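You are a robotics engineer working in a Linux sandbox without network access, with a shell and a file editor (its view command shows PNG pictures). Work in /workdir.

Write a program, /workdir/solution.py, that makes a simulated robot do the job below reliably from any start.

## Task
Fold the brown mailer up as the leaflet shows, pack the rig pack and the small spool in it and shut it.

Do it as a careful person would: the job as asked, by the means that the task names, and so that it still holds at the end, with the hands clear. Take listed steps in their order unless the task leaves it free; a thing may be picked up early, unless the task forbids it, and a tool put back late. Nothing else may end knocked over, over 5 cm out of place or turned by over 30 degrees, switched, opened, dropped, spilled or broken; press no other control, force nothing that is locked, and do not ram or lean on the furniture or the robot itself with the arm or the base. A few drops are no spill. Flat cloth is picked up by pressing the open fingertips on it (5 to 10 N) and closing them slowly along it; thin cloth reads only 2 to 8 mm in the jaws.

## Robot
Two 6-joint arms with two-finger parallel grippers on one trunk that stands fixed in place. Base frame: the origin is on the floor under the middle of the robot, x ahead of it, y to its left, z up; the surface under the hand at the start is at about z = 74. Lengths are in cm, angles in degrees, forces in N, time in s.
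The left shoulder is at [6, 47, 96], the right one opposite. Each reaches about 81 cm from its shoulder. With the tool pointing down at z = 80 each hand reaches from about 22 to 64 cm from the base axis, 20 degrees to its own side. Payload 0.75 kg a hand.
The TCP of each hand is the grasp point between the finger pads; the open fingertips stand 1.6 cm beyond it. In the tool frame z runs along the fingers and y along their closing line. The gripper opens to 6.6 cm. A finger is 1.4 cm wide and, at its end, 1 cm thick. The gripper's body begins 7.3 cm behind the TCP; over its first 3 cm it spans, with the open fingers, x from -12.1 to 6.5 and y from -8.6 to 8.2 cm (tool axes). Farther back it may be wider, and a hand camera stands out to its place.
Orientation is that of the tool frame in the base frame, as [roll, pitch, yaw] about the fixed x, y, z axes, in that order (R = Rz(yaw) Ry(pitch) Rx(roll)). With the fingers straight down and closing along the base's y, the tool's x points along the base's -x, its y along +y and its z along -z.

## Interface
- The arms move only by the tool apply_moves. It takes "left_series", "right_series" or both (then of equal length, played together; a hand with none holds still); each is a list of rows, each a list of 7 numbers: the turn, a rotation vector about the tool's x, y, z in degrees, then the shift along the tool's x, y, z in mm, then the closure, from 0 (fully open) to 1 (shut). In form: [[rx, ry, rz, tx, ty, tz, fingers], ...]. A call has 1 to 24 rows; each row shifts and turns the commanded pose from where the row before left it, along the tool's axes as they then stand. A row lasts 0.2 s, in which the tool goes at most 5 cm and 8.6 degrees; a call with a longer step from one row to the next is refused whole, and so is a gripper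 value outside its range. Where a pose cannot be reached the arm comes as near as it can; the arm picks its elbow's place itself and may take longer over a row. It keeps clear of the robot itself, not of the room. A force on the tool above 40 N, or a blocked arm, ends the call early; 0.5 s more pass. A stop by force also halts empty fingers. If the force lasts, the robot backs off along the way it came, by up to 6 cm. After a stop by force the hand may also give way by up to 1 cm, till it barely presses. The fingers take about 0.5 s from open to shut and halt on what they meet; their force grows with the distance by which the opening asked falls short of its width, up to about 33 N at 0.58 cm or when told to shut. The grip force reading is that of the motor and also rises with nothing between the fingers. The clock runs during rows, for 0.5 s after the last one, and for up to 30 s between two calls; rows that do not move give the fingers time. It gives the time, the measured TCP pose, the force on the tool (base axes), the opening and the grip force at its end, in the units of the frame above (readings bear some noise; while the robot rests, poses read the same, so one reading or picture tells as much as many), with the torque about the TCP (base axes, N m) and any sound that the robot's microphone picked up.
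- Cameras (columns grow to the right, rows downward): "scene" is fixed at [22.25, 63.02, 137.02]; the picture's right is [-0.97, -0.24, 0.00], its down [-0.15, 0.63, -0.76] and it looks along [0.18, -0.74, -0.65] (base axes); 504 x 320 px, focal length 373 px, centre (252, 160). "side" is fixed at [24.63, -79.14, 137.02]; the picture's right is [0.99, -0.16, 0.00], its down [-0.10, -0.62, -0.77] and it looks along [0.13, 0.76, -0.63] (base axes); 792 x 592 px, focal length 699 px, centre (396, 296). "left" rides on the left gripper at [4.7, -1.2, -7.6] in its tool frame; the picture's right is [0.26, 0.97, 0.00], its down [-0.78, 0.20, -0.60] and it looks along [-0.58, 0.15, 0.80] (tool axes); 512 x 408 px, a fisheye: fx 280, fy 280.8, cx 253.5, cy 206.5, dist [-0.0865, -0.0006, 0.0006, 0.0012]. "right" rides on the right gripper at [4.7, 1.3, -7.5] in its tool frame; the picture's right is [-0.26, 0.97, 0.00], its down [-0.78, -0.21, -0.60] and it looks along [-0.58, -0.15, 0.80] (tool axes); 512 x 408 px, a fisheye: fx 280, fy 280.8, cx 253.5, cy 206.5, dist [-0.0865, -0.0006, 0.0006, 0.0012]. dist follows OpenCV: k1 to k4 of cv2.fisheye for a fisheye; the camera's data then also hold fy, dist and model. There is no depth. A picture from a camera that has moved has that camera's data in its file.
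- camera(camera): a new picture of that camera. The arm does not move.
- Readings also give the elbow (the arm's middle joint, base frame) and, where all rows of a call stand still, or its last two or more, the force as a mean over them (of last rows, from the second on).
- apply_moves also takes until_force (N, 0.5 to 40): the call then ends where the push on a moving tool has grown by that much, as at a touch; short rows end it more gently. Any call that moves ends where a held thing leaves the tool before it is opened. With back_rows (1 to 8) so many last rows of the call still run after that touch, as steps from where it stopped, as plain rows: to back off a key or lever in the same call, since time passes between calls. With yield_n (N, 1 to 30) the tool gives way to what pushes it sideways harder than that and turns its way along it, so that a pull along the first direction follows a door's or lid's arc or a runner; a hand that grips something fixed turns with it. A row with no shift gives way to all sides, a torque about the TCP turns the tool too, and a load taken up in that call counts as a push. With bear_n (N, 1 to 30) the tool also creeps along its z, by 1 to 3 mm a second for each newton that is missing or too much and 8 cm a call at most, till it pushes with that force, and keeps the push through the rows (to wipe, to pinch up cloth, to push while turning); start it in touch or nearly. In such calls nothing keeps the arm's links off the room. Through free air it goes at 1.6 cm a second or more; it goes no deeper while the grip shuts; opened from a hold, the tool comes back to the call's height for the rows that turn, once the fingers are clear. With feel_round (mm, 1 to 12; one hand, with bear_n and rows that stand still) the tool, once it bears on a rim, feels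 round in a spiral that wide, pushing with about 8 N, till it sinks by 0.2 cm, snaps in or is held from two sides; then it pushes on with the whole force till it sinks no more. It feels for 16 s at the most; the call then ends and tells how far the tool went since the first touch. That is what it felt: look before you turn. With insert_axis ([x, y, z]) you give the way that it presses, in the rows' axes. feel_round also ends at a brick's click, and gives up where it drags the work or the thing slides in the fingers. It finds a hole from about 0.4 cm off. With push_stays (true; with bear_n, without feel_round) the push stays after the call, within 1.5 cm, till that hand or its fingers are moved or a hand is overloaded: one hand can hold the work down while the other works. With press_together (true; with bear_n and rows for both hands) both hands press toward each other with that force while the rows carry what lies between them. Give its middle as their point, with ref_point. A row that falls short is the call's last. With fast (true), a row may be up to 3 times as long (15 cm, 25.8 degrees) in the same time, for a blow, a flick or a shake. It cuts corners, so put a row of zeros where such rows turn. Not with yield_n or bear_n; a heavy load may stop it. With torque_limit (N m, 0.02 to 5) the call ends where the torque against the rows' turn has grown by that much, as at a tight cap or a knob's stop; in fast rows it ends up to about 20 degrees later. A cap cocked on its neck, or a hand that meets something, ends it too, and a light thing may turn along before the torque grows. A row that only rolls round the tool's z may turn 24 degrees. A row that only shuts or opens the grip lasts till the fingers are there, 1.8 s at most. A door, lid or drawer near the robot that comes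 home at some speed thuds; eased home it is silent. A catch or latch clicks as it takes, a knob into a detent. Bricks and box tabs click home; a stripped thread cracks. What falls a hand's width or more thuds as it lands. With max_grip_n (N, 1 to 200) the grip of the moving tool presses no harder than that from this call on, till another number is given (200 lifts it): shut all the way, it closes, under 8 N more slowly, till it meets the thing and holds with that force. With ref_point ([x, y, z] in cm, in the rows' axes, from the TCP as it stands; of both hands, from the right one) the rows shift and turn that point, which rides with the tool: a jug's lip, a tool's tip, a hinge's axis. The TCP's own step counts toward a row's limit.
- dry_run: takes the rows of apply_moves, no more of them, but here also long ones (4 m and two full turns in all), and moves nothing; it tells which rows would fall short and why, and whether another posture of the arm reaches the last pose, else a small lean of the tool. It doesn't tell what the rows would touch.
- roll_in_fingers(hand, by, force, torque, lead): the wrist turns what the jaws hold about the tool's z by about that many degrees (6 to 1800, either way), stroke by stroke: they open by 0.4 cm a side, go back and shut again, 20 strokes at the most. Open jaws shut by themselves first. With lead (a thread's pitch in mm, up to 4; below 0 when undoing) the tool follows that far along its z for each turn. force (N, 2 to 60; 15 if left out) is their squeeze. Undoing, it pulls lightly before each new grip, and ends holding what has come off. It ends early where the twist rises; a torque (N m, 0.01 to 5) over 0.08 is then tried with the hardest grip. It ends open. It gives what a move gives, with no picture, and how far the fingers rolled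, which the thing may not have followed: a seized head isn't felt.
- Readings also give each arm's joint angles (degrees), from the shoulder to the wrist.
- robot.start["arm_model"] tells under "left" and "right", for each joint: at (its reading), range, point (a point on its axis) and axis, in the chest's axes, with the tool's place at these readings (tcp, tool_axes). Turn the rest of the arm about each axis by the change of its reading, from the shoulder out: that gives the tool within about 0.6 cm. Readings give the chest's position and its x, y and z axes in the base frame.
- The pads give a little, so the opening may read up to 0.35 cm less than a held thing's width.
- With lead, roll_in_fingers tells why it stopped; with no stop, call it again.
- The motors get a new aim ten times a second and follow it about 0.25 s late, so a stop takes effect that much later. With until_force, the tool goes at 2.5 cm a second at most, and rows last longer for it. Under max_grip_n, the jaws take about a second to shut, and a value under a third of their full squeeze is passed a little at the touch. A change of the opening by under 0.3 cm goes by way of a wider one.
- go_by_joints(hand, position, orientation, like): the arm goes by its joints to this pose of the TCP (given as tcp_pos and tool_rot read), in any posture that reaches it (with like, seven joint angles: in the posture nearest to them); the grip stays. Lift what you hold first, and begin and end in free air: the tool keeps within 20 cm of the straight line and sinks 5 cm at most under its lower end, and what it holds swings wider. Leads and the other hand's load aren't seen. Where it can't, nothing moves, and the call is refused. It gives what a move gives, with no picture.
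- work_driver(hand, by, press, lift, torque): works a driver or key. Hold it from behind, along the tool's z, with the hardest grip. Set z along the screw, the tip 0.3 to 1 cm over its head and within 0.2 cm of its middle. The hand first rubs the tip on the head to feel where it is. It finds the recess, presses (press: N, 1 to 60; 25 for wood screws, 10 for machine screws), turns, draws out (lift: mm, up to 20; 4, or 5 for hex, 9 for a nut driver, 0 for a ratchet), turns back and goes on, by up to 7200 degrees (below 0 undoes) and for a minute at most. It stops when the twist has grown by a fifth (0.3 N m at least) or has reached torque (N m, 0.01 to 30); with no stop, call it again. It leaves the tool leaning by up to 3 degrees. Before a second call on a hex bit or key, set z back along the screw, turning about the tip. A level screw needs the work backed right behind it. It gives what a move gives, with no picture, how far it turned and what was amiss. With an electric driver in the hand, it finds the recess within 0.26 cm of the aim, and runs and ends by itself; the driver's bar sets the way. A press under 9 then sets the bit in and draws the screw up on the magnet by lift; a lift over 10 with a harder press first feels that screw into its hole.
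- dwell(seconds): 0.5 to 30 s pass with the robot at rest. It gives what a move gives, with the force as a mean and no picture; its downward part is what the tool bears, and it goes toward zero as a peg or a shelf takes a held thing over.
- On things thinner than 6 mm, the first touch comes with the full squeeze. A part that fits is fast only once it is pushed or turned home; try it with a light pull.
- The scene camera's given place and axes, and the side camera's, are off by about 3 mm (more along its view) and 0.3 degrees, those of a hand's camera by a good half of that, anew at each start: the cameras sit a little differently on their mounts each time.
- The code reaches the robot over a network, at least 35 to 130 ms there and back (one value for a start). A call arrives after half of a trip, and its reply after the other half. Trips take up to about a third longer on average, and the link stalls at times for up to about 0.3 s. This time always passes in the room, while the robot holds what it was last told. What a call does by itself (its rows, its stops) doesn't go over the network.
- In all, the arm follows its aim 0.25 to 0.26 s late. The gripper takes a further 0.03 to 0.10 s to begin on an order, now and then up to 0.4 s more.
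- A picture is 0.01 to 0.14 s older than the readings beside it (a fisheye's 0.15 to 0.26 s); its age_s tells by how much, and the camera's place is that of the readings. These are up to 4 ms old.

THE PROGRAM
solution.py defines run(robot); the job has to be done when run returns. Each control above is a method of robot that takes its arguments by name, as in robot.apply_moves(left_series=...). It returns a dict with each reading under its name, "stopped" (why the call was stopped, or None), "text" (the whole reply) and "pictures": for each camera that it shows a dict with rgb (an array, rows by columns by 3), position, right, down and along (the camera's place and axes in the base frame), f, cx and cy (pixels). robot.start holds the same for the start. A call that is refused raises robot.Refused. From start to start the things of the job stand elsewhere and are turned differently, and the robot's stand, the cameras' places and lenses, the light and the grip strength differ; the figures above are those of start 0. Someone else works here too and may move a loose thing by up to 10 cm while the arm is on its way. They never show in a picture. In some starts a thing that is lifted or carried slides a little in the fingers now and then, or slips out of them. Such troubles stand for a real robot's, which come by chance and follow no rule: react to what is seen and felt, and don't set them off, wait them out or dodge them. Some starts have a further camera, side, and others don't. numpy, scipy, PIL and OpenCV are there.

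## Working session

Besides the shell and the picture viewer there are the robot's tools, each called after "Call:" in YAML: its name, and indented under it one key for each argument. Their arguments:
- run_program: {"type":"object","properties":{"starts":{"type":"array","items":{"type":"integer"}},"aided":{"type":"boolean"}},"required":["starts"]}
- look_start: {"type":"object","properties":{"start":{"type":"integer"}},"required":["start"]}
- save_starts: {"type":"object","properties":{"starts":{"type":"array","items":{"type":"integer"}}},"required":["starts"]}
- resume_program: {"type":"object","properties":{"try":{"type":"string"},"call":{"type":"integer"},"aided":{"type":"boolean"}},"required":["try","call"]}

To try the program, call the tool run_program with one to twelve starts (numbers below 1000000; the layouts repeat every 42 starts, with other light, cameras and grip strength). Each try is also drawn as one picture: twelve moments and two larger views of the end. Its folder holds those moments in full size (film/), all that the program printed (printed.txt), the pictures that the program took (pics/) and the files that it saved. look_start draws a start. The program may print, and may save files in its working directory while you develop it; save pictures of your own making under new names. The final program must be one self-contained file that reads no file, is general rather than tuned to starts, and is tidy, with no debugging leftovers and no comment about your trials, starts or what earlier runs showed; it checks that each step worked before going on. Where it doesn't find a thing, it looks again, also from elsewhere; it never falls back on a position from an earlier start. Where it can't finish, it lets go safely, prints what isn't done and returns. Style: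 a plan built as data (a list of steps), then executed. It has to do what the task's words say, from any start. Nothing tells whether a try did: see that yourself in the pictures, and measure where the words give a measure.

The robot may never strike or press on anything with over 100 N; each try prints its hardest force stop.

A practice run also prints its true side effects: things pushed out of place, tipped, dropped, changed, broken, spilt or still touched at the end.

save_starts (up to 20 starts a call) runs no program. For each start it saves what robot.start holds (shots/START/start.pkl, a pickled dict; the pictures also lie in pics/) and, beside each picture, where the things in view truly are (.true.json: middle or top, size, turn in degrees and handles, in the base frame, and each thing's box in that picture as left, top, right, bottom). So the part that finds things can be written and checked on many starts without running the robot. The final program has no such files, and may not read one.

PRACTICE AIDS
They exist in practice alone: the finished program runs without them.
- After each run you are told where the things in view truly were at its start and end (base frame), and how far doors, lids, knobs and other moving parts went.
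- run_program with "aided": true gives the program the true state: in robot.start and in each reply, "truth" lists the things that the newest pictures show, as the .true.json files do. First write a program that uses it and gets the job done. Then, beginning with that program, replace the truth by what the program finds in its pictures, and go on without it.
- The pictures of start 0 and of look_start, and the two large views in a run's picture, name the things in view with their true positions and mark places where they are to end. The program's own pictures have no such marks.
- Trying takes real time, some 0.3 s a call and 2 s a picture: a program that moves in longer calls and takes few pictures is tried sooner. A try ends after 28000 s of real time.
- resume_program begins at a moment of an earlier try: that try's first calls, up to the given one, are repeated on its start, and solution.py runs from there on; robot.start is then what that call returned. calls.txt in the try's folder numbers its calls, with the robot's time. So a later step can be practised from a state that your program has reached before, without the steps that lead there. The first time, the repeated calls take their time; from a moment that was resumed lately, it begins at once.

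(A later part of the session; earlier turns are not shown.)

```bash
cd /workdir; cat job.py
```

```text
from geo import *
import exp
G=lambda w:float(np.clip(1-w/6.6,0,1))
def way(p,R=None,grip=None,**more): return dict(p=p,R=R,grip=grip,**more)
def arm_points(a,q,grip):
    "points on the hand and forearm"
    p,R=a.true(q); elbow=SH[a.name]+turn(EZ*SIGN[a.name]*q[0])@turn(EY*q[1])@[5.955,0,30]; wrist=p-21.6*R[:,2]
    return hand_points(p,R,grip)[::3],wrist+np.linspace(0,1,14)[:,None]*(elbow-wrist)
def apart(A,B):
    from scipy.spatial.distance import cdist
    return min(cdist(A[0],B[0]).min(),cdist(A[0],B[1]).min()-3.5,cdist(A[1],B[0]).min()-3.5,cdist(A[1],B[1]).min()-7)-1.5
def raised(a,q,lift):
    "the same wrist angles with the wrist higher, drawn in where the arm would be stretched"
    if lift==0: return q
    p,R=fk(a.name,q); w=p-19.97*R[:,2]-SH[a.name]+lift*EZ
    w[:2]*=min(1,np.sqrt(max(56**2-w[2]**2,400))/np.hypot(*w[:2]))
    return np.r_[ik(a.name,w+SH[a.name]+19.97*R[:,2],R)[:3],q[3:]]
class Stuck(Exception): pass
class Job:
    foot=62
    def __init__(s,rig):
        s.rig=rig; s.L,s.R=rig.L,rig.R; s.box=None
    def look(s,*cams):
        A=dict(s.box.angles) if s.box else {}
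        for c in cams or('scene','side','left'):
            s.rig.pic(c); s.note(A)
        return s.box
    def note(s,A=None):
        A=dict(s.box.angles) if A is None else A
        A.update({exp.NAMES.get(k,k):v for k,v in exp.angs(s.rig).items()}); m=exp.truth(s.rig).get('brown mailer')
        s.box=Box([*m['centre'][:2],m['yaw']] if m else s.box.pose,A)
        if m: s.tilt=m['tilt']; s.z=m['centre'][2]
    shown={}
    def rep(s,tag,a=None):
        s.note(); a=a or s.L; b=s.box; r=s.rig.r; new={k:v for k,v in b.angles.items() if abs(v-s.shown.get(k,0))>1.5}; s.shown={**s.shown,**new}
        print(tag,'%.0f'%r['time'],((a.now[0]-a.goal[0])@b.R).round(1),'w%.1f/%.0f'%(r[a.name+'_grip_width'],r[a.name+'_finger_force']),(r[a.name+'_ft_force']@b.R).round().astype(int),' '.join(f'{k}={v:.0f}' for k,v in new.items()),b.pose,f'TILT {s.tilt}' if s.tilt else '')
    def other(s,a):
        o=s.R if a is s.L else s.L
        return arm_points(o,o.want,o.grip)
    def room(s,a,q,grip,box,other,skip=-1,ignore=()):
        out=gaps(box,*a.true(q),grip,skip,ignore,s.foot); out['arm']=apart(arm_points(a,q,grip),other)
        return worst(out)
    def rate(s,a,ways,flip,ignore=()):
        "the first posture of a move and how much room the whole move leaves"
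        q=None; R=None; grip=a.grip; Q=[]; other=s.other(a); least=(9,'')
        for w in ways:
            p=p if w.get('p') is None else w['p']; R=R if w.get('R') is None else w['R']; grip=grip if w.get('grip') is None else w['grip']
            n=ik(a.name,p-a.cal[6:9]-TIP*R[:,2],R,None if q is None else q+a.cal[:6])
            if n is None: return (-9,'reach'),None
            n=(flipped(n) if q is None and flip else n)-a.cal[:6]
            q=n if q is None else q+wrap(n-q); Q.append((q,grip,w))
        J=np.array([q for q,_,_ in Q]); least=(round(min(margin(J)-2,abs(J[:,4]).min()-12)/5,1),'joints')
        if least[0]<=0: return (least[0]-5,'joints'),None
        for q,grip,w in Q: least=min(least,s.room(a,q,grip,w.get('box',s.box),other,w.get('skip',6.5),ignore))
        return least,J[0]
    def best(s,a,options,ignore=(),enough=1.5):
        found=[]
        for key,ways in options.items():
            for flip in(False,True):
                least,q=s.rate(a,ways,flip,ignore)
                found.append((min(least[0],enough)-(0 if q is None else abs(q-a.want)[3:].sum()/2000),least,key,flip,q))
        found.sort(key=lambda f:-f[0])
        if found[0][1][0]<.3: print([(float(f[1][0]),f[1][1],f[2],f[3]) for f in found if f[1][1]!='joints'][:5])
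        return found[0]
    def start(s,a,options,ignore=(),enough=1.5):
        "go to the beginning of the option that leaves most room"
        score,least,key,flip,q=s.best(a,options,ignore,enough); print('  choice',key,flip,least)
        if least[0]<0: raise Stuck('no room')
        s.travel(a,q,options[key][0].get('grip')); return key
    def travel(s,a,q,grip=None):
        grip=a.grip if grip is None else grip; other=s.other(a); found=[]
        room=lambda q,g:s.room(a,q,g,s.box,other)[0]
        ends=room(a.want,a.grip),room(q,grip)
        for up,down in((0,0),(4,4),(9,9),(15,15),(22,22),(30,30)):
            stops=[a.want,raised(a,a.want,up),raised(a,q,down),q]
            legs=[np.linspace(u,v,int(max(abs(v-u)*[2,2,2,1,1,1])/7)+2)[1:] for u,v in zip(stops,stops[1:])]
            path=np.vstack(legs); far=np.minimum(ends[0]-.3+np.abs(path-a.want).max(1)/10,ends[1]-.3+np.abs(path-q).max(1)/10)
            slack=min(room(x,min(grip,a.grip))-min(2,f) for x,f in zip(path,far)); found.append((slack,legs))
            if slack>=0: break
        slack,legs=max(found,key=lambda f:f[0])
        if slack<0: print('  tight travel',slack)
        if slack<-1.5: raise Stuck('no way')
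        rows=lambda leg,g:[(x,g,np.zeros(3)) for x in leg]
        if abs(np.vstack(legs)[:,4]).min()>15 and q[4]*a.want[4]>0:
            s.rig.play({a:rows(legs[0],a.grip)+rows(legs[1],grip)+rows(legs[2],grip)},max_grip_n=200)
        else:
            for leg in legs:
                if abs(leg[-1]-a.want).max()>.1: s.hop(a,leg[-1])
            s.rig.play({a:rows([q]*2,grip)},max_grip_n=200)
    def hop(s,a,q,depth=2):
        try: s.rig.jumpq(a,q)
        except s.rig.robot.Refused:
            print('  refused',a.want.round(),q.round())
            if not depth: raise Stuck('no way')
            s.hop(a,(a.want+q)/2,depth-1); s.hop(a,q,depth-1)
    def go(s,a,*ways,**kw):
        r=s.rig.go(a,*ways,**kw)
        if r['stopped']: raise Stuck(r['stopped'])
        return r
    def park(s,a): s.travel(a,a.solve(np.array([32,-SIGN[a.name]*30,96.]),frame(-EZ,EY)))
    def wait(s,t): s.rig.take(s.rig.robot.dwell(seconds=t))

    def straddle_ways(s,box,panel,along,spin,top,lean,width=None):
        hinge,az,length={'front':((along,-5.15),90,5.8),'bearL':((-8.5,along),0,4.8),'innerL':((-15.31,along),0,5.64),'innerR':((15.31,along),180,5.64)}[panel]
        angle=box.angles.get(panel,0); reach=length*cosd(angle)+.15*sind(angle); c=float(np.clip(6.15-reach,.45,.5+angle/25)); span=min(6.6,reach+c+.9)
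        n=box.R@[cosd(az),sind(az),0]; H=box.at(*hinge,0)
        def at(th,w,F,g,up=0,**k):
            u=n*cosd(th)-EZ*sind(th)
            p=H+(c+.85)*n+.3*EZ-(w/2+.85)*u if th>=0 else H+c*n+max(.3,(w+.85)*sind(-th))*EZ-w/2*u
            return way(p+(up+.67*abs(sind(lean)))*EZ,box.tool(az,th,az+spin,lean),g,push=-F*EZ,**k)
        w=reach+c-.3; g=G(w-1.1); width=width or w
        return ([at(-3,span,0,G(span),1.5+length*sind(angle)),at(-3,span,0,G(span),.6),at(-2.5,span,19,G(span),rows=3)],[at(-2.5,w,19,g,rows=2)],
                [at(th,width-.012*th,20,g) for th in np.arange(1,top+1,5.)],
                [at(top,width-.012*top,0,g,.3,rows=2),at(top-5,width-.012*top,0,0,1),at(0,6.6,0,0,1.5),at(0,6.6,0,0,6)])
    def ratchet(s,panel,alongs,goal,leans=(0,)):
        a=s.L
        for attempt in range(6):
            if s.box.angles.get(panel,0)>=goal: return
            key=s.start(a,{(x,spin,41,lean):sum(s.straddle_ways(s.box,panel,x,spin,41,lean),[]) for x in alongs for spin in(0,180) for lean in leans},(panel,))
            down,squeeze,_,_=s.straddle_ways(s.box,panel,*key); box=s.box
            try:
                s.go(a,*down); s.rep('down'); s.go(a,*squeeze,max_grip_n=11); s.rep('squeeze')
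                _,_,lift,leave=s.straddle_ways(box,panel,*key,s.rig.r['left_grip_width'])
                s.go(a,*lift); s.rep('up'); s.go(a,*leave)
            except Stuck: s.rig.jump(a,a.now[0]+6*EZ,a.now[1])
            s.look(); s.rep('left')
        raise Stuck('ratchet')
    def pinched(s,box,states,panel,at,edge,az,sign,slack=.9):
        """Ways to fork a panel of the box, to shut on it so that it turns to the first state, and to lead it through the other states."""
        first=states[0]; p,R=first.pinch(panel,at,az,sign); up=first.panel(panel)[0][:,2]
        tip=lambda b:b.pinch(panel,edge,az)[0]; depth=np.linalg.norm(np.subtract(edge,at)); shut=[]
        for b in [box]+between(box,first):
            w=depth*abs(np.tan(np.radians(first.angles[panel]-b.angles[panel])))
            shut.append(way(p+tip(b)-tip(first)+up*w/2,R,G(w+.3),box=b))
        w=(1-shut[0]['grip'])*6.6+2*slack; p=shut[0]['p']
        return ([way(p-(depth+2)*R[:,2],R,G(w)),way(p,R,G(w),skip=1.)],[dict(shut[0],rows=2)]+shut[1:]+[dict(grip=1,rows=2)],
                [way(*b.pinch(panel,at,az,sign),1,box=b) for b in states])
    def grasp(s,a,fork,shut):
        s.go(a,fork[1],free=True); s.rep('fork',a); s.go(a,*shut,max_grip_n=200); s.rep('shut',a)
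        if not .05<s.rig.r[a.name+'_grip_width']<1.4: raise Stuck('missed')
    def drag(s,pose,near=1.5,turned=4):
        "two pressing fingertips take the flat blank along, about two thirds as far as they go"
        a=s.L
        for attempt in range(8):
            box=s.box; off=np.array(pose)-box.pose
            if np.hypot(*off[:2])<near and abs(off[2])<turned: return
            goal=Box(box.pose+off*min(1,10/np.hypot(*off[:2]),20/max(abs(off[2]),1))); options={}
            for x in(-1,-5,3):
                for spin in(0,180):
                    p=box.at(x,0,.3); move=(goal.at(x,0,.3)-p)/.68; R=box.tool(0,0,spin); end=turn(EZ*(goal.pose[2]-box.pose[2])/.6)@R
                    options[x,spin]=[way(p+7*EZ,R,0),way(p+.8*EZ),way(p,push=-10*EZ,rows=2),way(p+move,end,step=1.5),way(p+move+.5*EZ,push=0*EZ),way(p+move+7*EZ)]
            s.go(a,*options[s.start(a,options)][1:]); s.look(); s.rep('dragged')
        raise Stuck('drag')
    def front(s,top=128):
        a=s.L; box=s.box; first=box.folded(front=box.angles['front']+20); over=box.folded(front=top); out=[first]+between(first,over)
        options={(x,sign):s.pinched(box,out+between(over,box.folded(front=75)),'front',(x,-8.6),(x,-10.95),270,sign) for x in(5.5,0,-5.5) for sign in(1,-1)}
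        fork,shut,lead=options[s.start(a,{k:v[0]+v[2][::3] for k,v in options.items()},('front',))]
        s.grasp(a,fork,shut); s.go(a,*lead[:len(out)]); s.wait(2); s.rep('over'); s.go(a,*lead[len(out):]); s.release(a); s.look(); s.rep('left')
    def back_ways(s,pose,ear,x,gam,sign,top=136,bent=-17):
        box=s.box; far=[39,np.clip(box.pose[1],17,22),-67]
        first=box.folded(bearL=max(ear,box.angles['bearL'])); up=Box(far,box.angles).folded(back=95,bearL=0); over=up.folded(back=top,bearL=bent); rest=up.folded(back=80,bearL=0)
        out=[first]+between(first,up)+between(up,over); home=between(over,up)+between(up,rest)+between(rest,Box(pose,rest.angles))
        fork,shut,lead=s.pinched(box,out+home,'bearL',(x,8.6),(-13.1,8.6),180-gam,sign,.7)
        return fork,shut,lead[:len(out)],lead[len(out):]
    def back(s,pose):
        a=s.L; options={(ear,x,gam,sign):s.back_ways(pose,ear,x,gam,sign) for ear in(58,) for x in(-10.9,) for gam in(22,28,36) for sign in(1,-1)}
        fork,shut,out,home=options[s.start(a,{k:v[0]+v[2][::3]+v[2][-1:]+v[3][-1:] for k,v in options.items()},('bearL',))]
        s.grasp(a,fork,shut); s.go(a,*out); s.wait(3.5); s.look(); s.rep('over')
        s.go(a,*home); s.release(a); s.look(); s.rep('left')
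    def release(s,a,back=5,gap=2.8):
        s.go(a,dict(grip=G(gap),rows=2)); p,R=a.goal; s.go(a,way(p-back*R[:,2]))
    def hold(s,side):
        "the right hand pinches the front wall, at the end away from the side that is folded, and presses it down"
        a=s.R; box=s.box; sx=SIDE[side]; options={}
        for tilt in(40,30,50):
            for sign in(1,-1):
                at=np.array([-sx*5.6,-8.9]); az=270-sx*tilt; edge=at+2.05/cosd(tilt)*np.array([cosd(az),sind(az)])
                options[tilt,sign]=s.pinched(box,[box]+between(box,box.folded(front=92)),'front',at,edge,az,sign,1.3)
        fork,shut,lead=options[s.start(a,{k:v[0]+v[2][-1:] for k,v in options.items()},('front','fearL','fearR'))]
        s.grasp(a,fork,shut); s.go(a,*lead,dict(push=-10*EZ,rows=2)); s.look(); s.rep('hold',a)
    def hold_back(s):
        "the right hand pinches the back wall from its right end, sets it upright and presses it down"
        a=s.R; box=s.box; options={}
        for slope in(26,30,36,44):
            for sign in(1,-1):
                at=np.array([7.2,8.6]); edge=at+6/cosd(slope)*np.array([cosd(slope),sind(slope)])
                options[slope,sign]=s.pinched(box,[box]+between(box,box.folded(back=90)),'back',at,edge,slope,sign,1.5)
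        fork,shut,lead=options[s.start(a,{k:v[0]+v[2][-1:] for k,v in options.items()},('back','bearR','lid','wingR'))]
        s.grasp(a,fork,shut); s.go(a,*lead,dict(push=-16*EZ,rows=2)); s.look(); s.rep('hold',a)
    def let_go(s):
        s.go(s.R,dict(push=0*EZ,rows=2)); s.release(s.R,7)
    def push_ways(s,panel,point,top,hand,rest,force=lambda e:0):
        "the closed fingertips push a panel over to the angle top and let it come back; hand(angle) is the tool's orientation"
        def at(angle,off=0):
            b=s.box.folded(**{panel:angle}); R=hand(angle)
            p=touching(b,panel,point,R,off); p[2]=max(p[2],TABLE+drop(R)+.3)
            return way(p,R,1,box=b,push=unit(b.panel(panel)[0][:,2]-EZ)*force(angle))
        begin=s.box.angles.get(panel,0); first,last=at(begin,1.2),at(rest,1)
        return ([way(first['p']-6*first['R'][:,2],first['R'],1),first]+[at(e) for e in np.linspace(begin,top,14)],
                [at(e) for e in np.linspace(top,rest+8,6)]+[last,way(last['p']-6*last['R'][:,2])])
    def push(s,panel,options,seconds=3,a=None):
        a=a or s.L; push,back=options[s.start(a,{k:v[0]+v[1][-1:] for k,v in options.items()},(panel,))]
        s.go(a,*push[1:]); s.wait(seconds); s.rep('over',a); s.go(a,*back); s.look(a.name); s.rep('left',a)
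    def press(s):
        a=s.R; box=s.box; options={}
        for tilt in(15,28,40):
            for spin in(90,270):
                R=box.tool(0,tilt,spin); p=box.at(17.5,0,.3+drop(R,0)); options[tilt,spin]=[way(p+6*EZ,R,0),way(p+.8*EZ),way(p,push=-18*EZ,rows=3)]
        s.go(a,*options[s.start(a,options)][1:]); s.rep('pressed',a)
    def front_ways(s,along,spin,top,rest):
        box=s.box; inward=box.R[:,1]
        def at(angle,off=0):
            b=box.folded(front=angle); P,o=b.panel('front'); tilt=np.interp(angle,(40,80),(4,10)); R=box.tool(270,tilt,spin)
            p=behind(P@[along,-10.95,-.15]+o,inward,max(angle,77-tilt),1.4,R,0,off)
            return way(p,R,1,box=b,push=unit(P[:,2]-EZ)*np.interp(angle,(132,150),(0,20)))
        begin=box.angles['front']; first,last=at(begin,1.3),at(rest,1)
        return ([way(first['p']+5*EZ,first['R'],1),first]+[at(e) for e in np.linspace(begin,top,int((top-begin)/8)+2)],
                [at(e) for e in np.linspace(top,rest+4,int((top-rest)/10)+2)]+[last,way(last['p']+6*EZ)])
    def crease(s,top=157):
        s.press(); s.push('front',{spin:s.front_ways(3,spin,top,88) for spin in range(0,360,30)},6)
        s.go(s.R,dict(push=0*EZ,rows=2),way(s.R.goal[0]+8*EZ)); s.park(s.R)
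    def lid_ways(s,az,spin,top):
        box=s.box
        def at(angle,off=0):
            b=box.folded(lid=angle); P,o=b.panel('tuck'); R=box.tool(az,20,spin)
            return way(behind(P@[-2,26.2,.15]+o,box.R[:,1],180-b.angles['back']-angle,2.6,R,0,off),R,1,box=b)
        first,last=at(0,2),at(top*.45,1.5)
        return ([way(first['p']+4*EZ,first['R'],1),first]+[at(e) for e in np.linspace(0,top,9)],[at(e) for e in np.linspace(top,top*.5,4)]+[last,way(last['p']+4*EZ)])
    def recline(s,top=-70):
        s.push('tuck',{(az,spin):s.lid_ways(az,spin,top) for az in(270,235) for spin in range(0,360,30)},2)
    def nudge(s,top=97):
        s.push('front',{spin:s.front_ways(-3.5,spin,top,82) for spin in range(0,360,30)},1)
    def carry(s,pose):
        a=s.L; box=s.box; first=box.folded(bearL=box.angles['bearL']+15); up=box.folded(bearL=88); there=Box(pose,up.angles)
        states=[first]+between(first,up)+between(up,there)+between(there,there.folded(bearL=52))
        options={(az,sign):s.pinched(box,states,'bearL',(-11.1,7.7),np.array([-11.1,7.7])+2.2*np.array([cosd(az),sind(az)])/abs(cosd(az)),az,sign) for az in(180,200,160) for sign in(1,-1)}
        fork,shut,lead=options[s.start(a,{k:v[0]+v[2][::3]+v[2][-1:] for k,v in options.items()},('bearL',))]
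        s.grasp(a,fork,shut); s.go(a,*lead); s.release(a); s.look(); s.rep('carried')
    def ear(s,ear,top=152):
        sx=SIDE[ear[-1]]; sy=1 if ear[0]=='b' else -1; mirror=lambda az:az if sx<0 else 180-az; options={}
        for lean in((180,15),(180,35),(215,25),(215,40),(250,25)):
            for spin in range(0,360,30):
                def hand(e):
                    k=np.clip((e-15)/55,0,1) if sy>0 else 1
                    return s.box.tool(mirror(180+(lean[0]-180)*k),48+(lean[1]-48)*k,spin)
                options[lean,spin]=s.push_ways(ear,(sx*11.9,sy*6.6),top,hand,80)
        s.push(ear,options,a=s.L if sx<0 else s.R)
    def wall_grip(s,box,side,along,spin,lean,w=1.,z=1.):
        sx=SIDE[side]; return box.at(sx*(8.98-w/2),along,z),box.tool(0,0,spin,lean)
    def side_ways(s,side,along,spin,lean,boxes,depth=1.7):
        """boxes: the box at the scoop and once the outer wall is up"""
        sx=SIDE[side]; ways=[]; outer,top,inner=[s.box.angles.get(n+side,0) for n in('outer','top','inner')]
        keys=np.array([[-10 if sx>0 else 9,top,inner,42,0],[25,top+3,inner+3,36,0],[50,top+8,inner+8,20,0],[85,top+18,inner+18,12,2.5],[90,45,45,12,5.6],[90,55,55,9,5.2],[90,68,67,3,4.]])
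        level=[boxes[0]]+between(*boxes,8)
        for i,t in enumerate(np.arange(0,len(keys)-.9,.25)):
            outer,top,inner,tilt,w=[np.interp(t,range(len(keys)),k) for k in keys.T]; box=level[np.clip(i-4,0,8)]; inward=-sx*box.R[:,0]
            b=box.folded(**{'outer'+side:outer,'top'+side:top,'inner'+side:inner}); P,o=b.panel('inner'+side)
            R=box.tool(90-90*sx,tilt+box.angles.get('tip',0),spin,lean*np.clip(t-1.4,0,1)); across=R[:,1]*np.sign(R[:,1]@inward)
            slope=max(outer+top+inner,80-tilt-box.angles.get('tip',0)); corners=[across*(w/2+k)+R[:,0]*x for k in(0,.85) for x in(-.67,.67)]
            touch=P@[sx*20.95,along,-.15]+o-depth*(box.up*sind(slope)-inward*cosd(slope)); n=inward*sind(slope)+box.up*cosd(slope)
            corner=max(corners,key=lambda c:c@n); corner=corner-(corner@box.R[:,1])*box.R[:,1]
            p=touch-corner; p[2]=max(p[2],TABLE+.9); ways.append(way(p,R,G(w),box=b,under=box))
        first=ways[0]['p']+3.5*sx*boxes[0].R[:,0]
        return [way(first+5*EZ,ways[0]['R'],1),way(first)]+ways+[way(*s.wall_grip(box,side,along,spin,lean,3.8),G(3.8),box=b,under=box,rows=3)]
    def take_wall(s):
        a=s.L; box=s.box; options={}
        for along,lean in((-.4,8),(-1,14),(-1,0)):
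            p,R=s.wall_grip(box,'L',along,180,lean); options[along,180,lean]=[way(p+7.5*EZ,R,G(3.4)),way(p,R,G(3.4))]
        s.held=s.start(a,options,('outerL','topL','innerL','fearL','bearL')); s.go(a,options[s.held][1]); s.go(a,dict(grip=1,rows=4),max_grip_n=200); s.rep('took')
    def shift(s,*boxes):
        states=sum((between(u,v) for u,v in zip((s.box,)+boxes,boxes)),[])
        s.go(s.L,*[way(*s.wall_grip(b,'L',*s.held),1) for b in states]); s.box=boxes[-1]; s.look('left'); s.rep('shifted')
    def second(s,pose):
        a=s.R; boxes=s.box,Box(pose,s.box.angles).folded(tip=0)
        options={(along,spin,lean):s.side_ways('R',along,spin,lean,boxes) for along in(-.4,-1.1) for spin in(180,0) for lean in(0,8,14,20,-10,-20)}
        key=s.start(a,{k:v[::2]+v[-1:] for k,v in options.items()},('outerR','topR','innerR')); ways=options[key]
        s.go(a,*ways[1:3]); s.rep('under',a)
        for lo,hi in((3,11),(11,19)):
            s.rig.play({a:s.rig.line(a,[dict(w,step=9) for w in ways[lo:hi]],ang=20),s.L:s.rig.line(s.L,[way(*s.wall_grip(w['under'],'L',*s.held),1,step=9) for w in ways[lo:hi]],ang=20)})
            s.box=ways[lo:hi][-1]['under']; s.look('right'); s.rep(f'side {hi}',a)
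        p,R=s.L.goal; s.go(s.L,dict(grip=G(3),rows=3),way(p-6.5*R[:,2]),way(p-8*R[:,2]-7*s.box.R[:,0])); s.rep('free',a)
        s.go(a,*ways[19:]); s.look('right'); s.rep('low',a)
        s.rock(a,'R',key)
        s.seat(a,'R',key)
    def seat(s,a,side,key):
        p,R=s.wall_grip(s.box,side,*key,1.05,6.15)
        s.go(a,way(p+2*EZ,R,1),way(p+.5*EZ,R,1),way(p,push=-28*EZ,rows=4),dict(rows=3)); s.rep('seated',a); s.go(a,way(p+.3*EZ,push=0*EZ,rows=2),way(p+5*EZ)); s.look(); s.rep('left',a)
    def rock(s,a,side,key):
        box=s.box; along,spin,lean=key; p,R=s.wall_grip(box,side,*key); inward=box.tool(90+90*SIDE[side],8,spin,lean)
        s.go(a,way(p,R,1,rows=2),dict(rows=2),max_grip_n=200); s.rep('squeeze',a)
        s.go(a,way(p,inward,push=-5*EZ,rows=3),way(p,R,rows=2),way(p,inward,rows=3),way(p,R,push=0*EZ,rows=2)); s.rep('rocked',a)
        s.go(a,dict(grip=G(3),rows=3),way(p+7.5*EZ)); s.look(a.name)
    def hold_lid(s,angle=-8):
        a=s.R; box=s.box.folded(wingR=0); options={}
        for slope in(10,22,34):
            for sign in(1,-1):
                at=np.array([5.6,15.5]); edge=at+7.1/cosd(slope)*np.array([cosd(slope),sind(slope)])
                options[slope,sign]=s.pinched(box,[box]+between(box,box.folded(lid=angle)),'lid',at,edge,slope,sign,2)
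        fork,shut,lead=options[s.start(a,{k:v[0]+v[2][-1:] for k,v in options.items()},('lid','wingR','tuck'))]
        s.grasp(a,fork,shut); s.go(a,*lead,dict(push=-6*EZ,rows=2)); s.look(); s.rep('hold',a)
    def wing(s,side,top=156):
        sx=SIDE[side]; options={}
        for az in(0,-20,20):
            for tilt in(50,65,80):
                for spin in(0,90,180,270):
                    R=s.box.tool(90-sx*(90+az),tilt,spin); options[az,tilt,spin]=s.push_ways('wing'+side,(sx*11.3,16.4),top,lambda e:R,85)
        s.push('wing'+side,options,a=s.L if sx<0 else s.R)
    def tuck(s,top=118):
        options={}
        for az,tilt in((180,35),(180,55),(150,35)):
            for spin in range(0,360,45):
                R=s.box.tool(az,tilt,spin); options[az,tilt,spin]=s.push_ways('tuck',(-4,24.4),top,lambda e:R,62)
        s.push('tuck',options,2)
    def hold_tuck(s):
        a=s.L; box=s.box; options={}
        for az in(90,115,135):
            for sign in(1,-1):
                at=np.array([-2,23.]); edge=at+3.2/sind(az)*np.array([cosd(az),sind(az)])
                options[az,sign]=s.pinched(box,[box],'tuck',at,edge,az,sign,1.3)
        fork,shut,lead=options[s.start(a,{k:v[0]+v[2][-1:] for k,v in options.items()},('tuck',))]
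        s.grasp(a,fork,shut); s.go(a,*lead,dict(push=-12*EZ,rows=2)); s.look(); s.rep('hold',a)
    def prop(s):
        a=s.R; box=s.box; options={}
        for az in(15,30,45):
            for tilt in(58,):
                for spin in range(0,360,45):
                    R=box.tool(az,tilt,spin); p=touching(box,'back',(4.5,9.3),R,-.1); options[az,tilt,spin]=[way(p+3*box.R[:,1]-4*R[:,2],R,1),way(p+1.5*box.R[:,1]),way(p)]
        s.go(a,*options[s.start(a,options,('back',))][1:]); s.look(); s.rep('prop',a)
    def shut_ways(s,along,spin):
        box=s.box; ways=[]; ahead=-box.R[:,1]; lid,tuck=box.angles['lid'],box.angles['tuck']
        keys=np.array([[lid,tuck,0],[15,80,0],[30,95,0],[44,112,10],[55,120,19],[68,118,28]])
        for t in np.arange(0,len(keys)-.9,.25):
            lid,tuck,tilt=[np.interp(t,range(len(keys)),k) for k in keys.T]; b=Box(box.pose-[*(ahead[:2]*max(tuck-70,0)*.028),0],box.angles).folded(lid=lid,tuck=tuck); R=box.tool(270,tilt,spin); across=R[:,1]*np.sign(R[:,1]@ahead)
            P,o=b.panel('tuck'); B=P@[along,24.3,-.15]+o; P,o=b.panel('lid'); corner=P@[along,21.1,-.15]+o
            w=min(6.6,max((B-corner)@across,((B-corner)@P[:,2])/(across@P[:,2]))+np.interp(lid,(0,35),(1.2,0)))
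            ways.append(way(B-w/2*across,R,G(w),box=b))
        A=P.T@(B-w*across-o); R=box.tool(270,0,spin); down=[]
        for lid in(70,76,82,90):
            b=box.folded(lid=lid,tuck=90); P,o=b.panel('lid'); R=box.tool(270,np.interp(lid,(68,82),(20,0)),spin); down.append(way(P@A+o+R[:,1]*np.sign(R[:,1]@ahead)*3.2,R,G(6.4),box=b))
        return [way(ways[0]['p']+5*EZ,ways[0]['R'],ways[0]['grip'])]+ways,down
    def shut(s):
        a=s.L; options={(along,spin):s.shut_ways(along,spin) for along in(3,) for spin in(90,270)}
        ways,down=options[s.start(a,{k:v[0][::2]+v[1] for k,v in options.items()},('tuck','lid'))]
        for lo,hi in((1,6),(6,10),(10,14),(14,18),(18,22)):
            s.go(a,*ways[lo:hi]); s.rep(f'shut {hi}'); print('     ',{k:round(ways[hi-1]['box'].angles[k]) for k in('lid','tuck')})
        s.look()
        for w in down: s.go(a,w); s.rep('down')
        s.go(a,dict(push=-12*EZ,rows=4)); s.rep('pressed'); s.go(a,dict(push=0*EZ,rows=2),way(a.goal[0]+7*EZ)); s.wait(3); s.look(); s.rep('left')
SIDE={'L':-1,'R':1}
def touching(box,panel,at,R,off=0,finger=None):
    "the fingertip place from which the finger touches the panel's outer face near a point"
    finger=np.vstack([FINGER,FINGER*[1,-1,1]]) if finger is None else finger
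    P,t=box.panel(panel); n,d=SIDES[panel]; q=finger@R.T@P+[*at,0]
    over=(q[:,:2]@n.T-d).max(1)<0
    return P@[*at,-.15-off-q[over,2].max()]+t
def behind(edge,inward,slope,depth,R,width,off=0):
    "the hand's place at which a fingertip touches a plane from behind, at some depth below the plane's upper edge"
    n=inward*sind(slope)+EZ*cosd(slope); along=np.cross(inward,EZ); across=R[:,1]*np.sign(R[:,1]@inward+1e-9)
    corner=max([across*k+R[:,0]*x for k in(width/2+.85,width/2 if width else -.85) for x in(-.67,.67)],key=lambda c:c@n)
    return edge-depth*(EZ*sind(slope)-inward*cosd(slope))-off*n-corner+(corner@along)*along
def between(a,b,n=None):
    "states from box a to box b"
    keys=set(a.angles)|set(b.angles); d={k:b.angles.get(k,0)-a.angles.get(k,0) for k in keys}; move=b.pose-a.pose
    n=n or int(max([np.hypot(*move[:2])/1.5,abs(move[2])/4]+[abs(v)/5 for v in d.values()]))+1
    return [Box(a.pose+move*i/n,{k:a.angles.get(k,0)+d[k]*i/n for k in keys}) for i in range(1,n+1)]
def resume(robot,name='s13'):
    j=Job(exp.resume(robot,name)); j.look(); j.shown=dict(j.box.angles); return j

def fresh(robot,name='s1'):
    import pickle
    old,_=pickle.load(open(f'/workdir/ck/{name}.pkl','rb')); rig=Rig(robot)
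    for h,a in rig.arms.items(): a.cal=old.arms[h].cal
    j=Job(rig); j.look(); j.shown=dict(j.box.angles); rig.jump(rig.R,[32,-38,100],frame(-EZ,EY)); return j

def resume_held(robot):
    import pickle
    old,_=pickle.load(open('/workdir/ck/s13.pkl','rb')); rig=Rig(robot)
    for h,a in rig.arms.items():
        a.cal=old.arms[h].cal; a.grip=float(np.clip(1-robot.start[h+'_grip_width']/6.6,0,1))
    rig.take(dict(robot.start,stopped=None,text='time')); rig.calls=0; rig.R.grip=1
    p,R=rig.L.now; rig.jump(rig.L,p+2*EZ,R); p,R=rig.R.now; rig.jump(rig.R,p+.3*EZ,R); rig.go(rig.R,way(p,R,1,push=-16*EZ,rows=2))
    j=Job(rig); j.look(); j.shown={}; j.rep('resumed'); return j

def mark(j,name):
    import pickle
    pickle.dump(j,open(f'/workdir/ck/{name}.pkl','wb')); print('MARK',name,j.rig.calls)
def restore(robot,name):
    import pickle
    j=pickle.load(open(f'/workdir/ck/{name}.pkl','rb')); j.rig.robot=robot; j.rig.log=[]; return j
```

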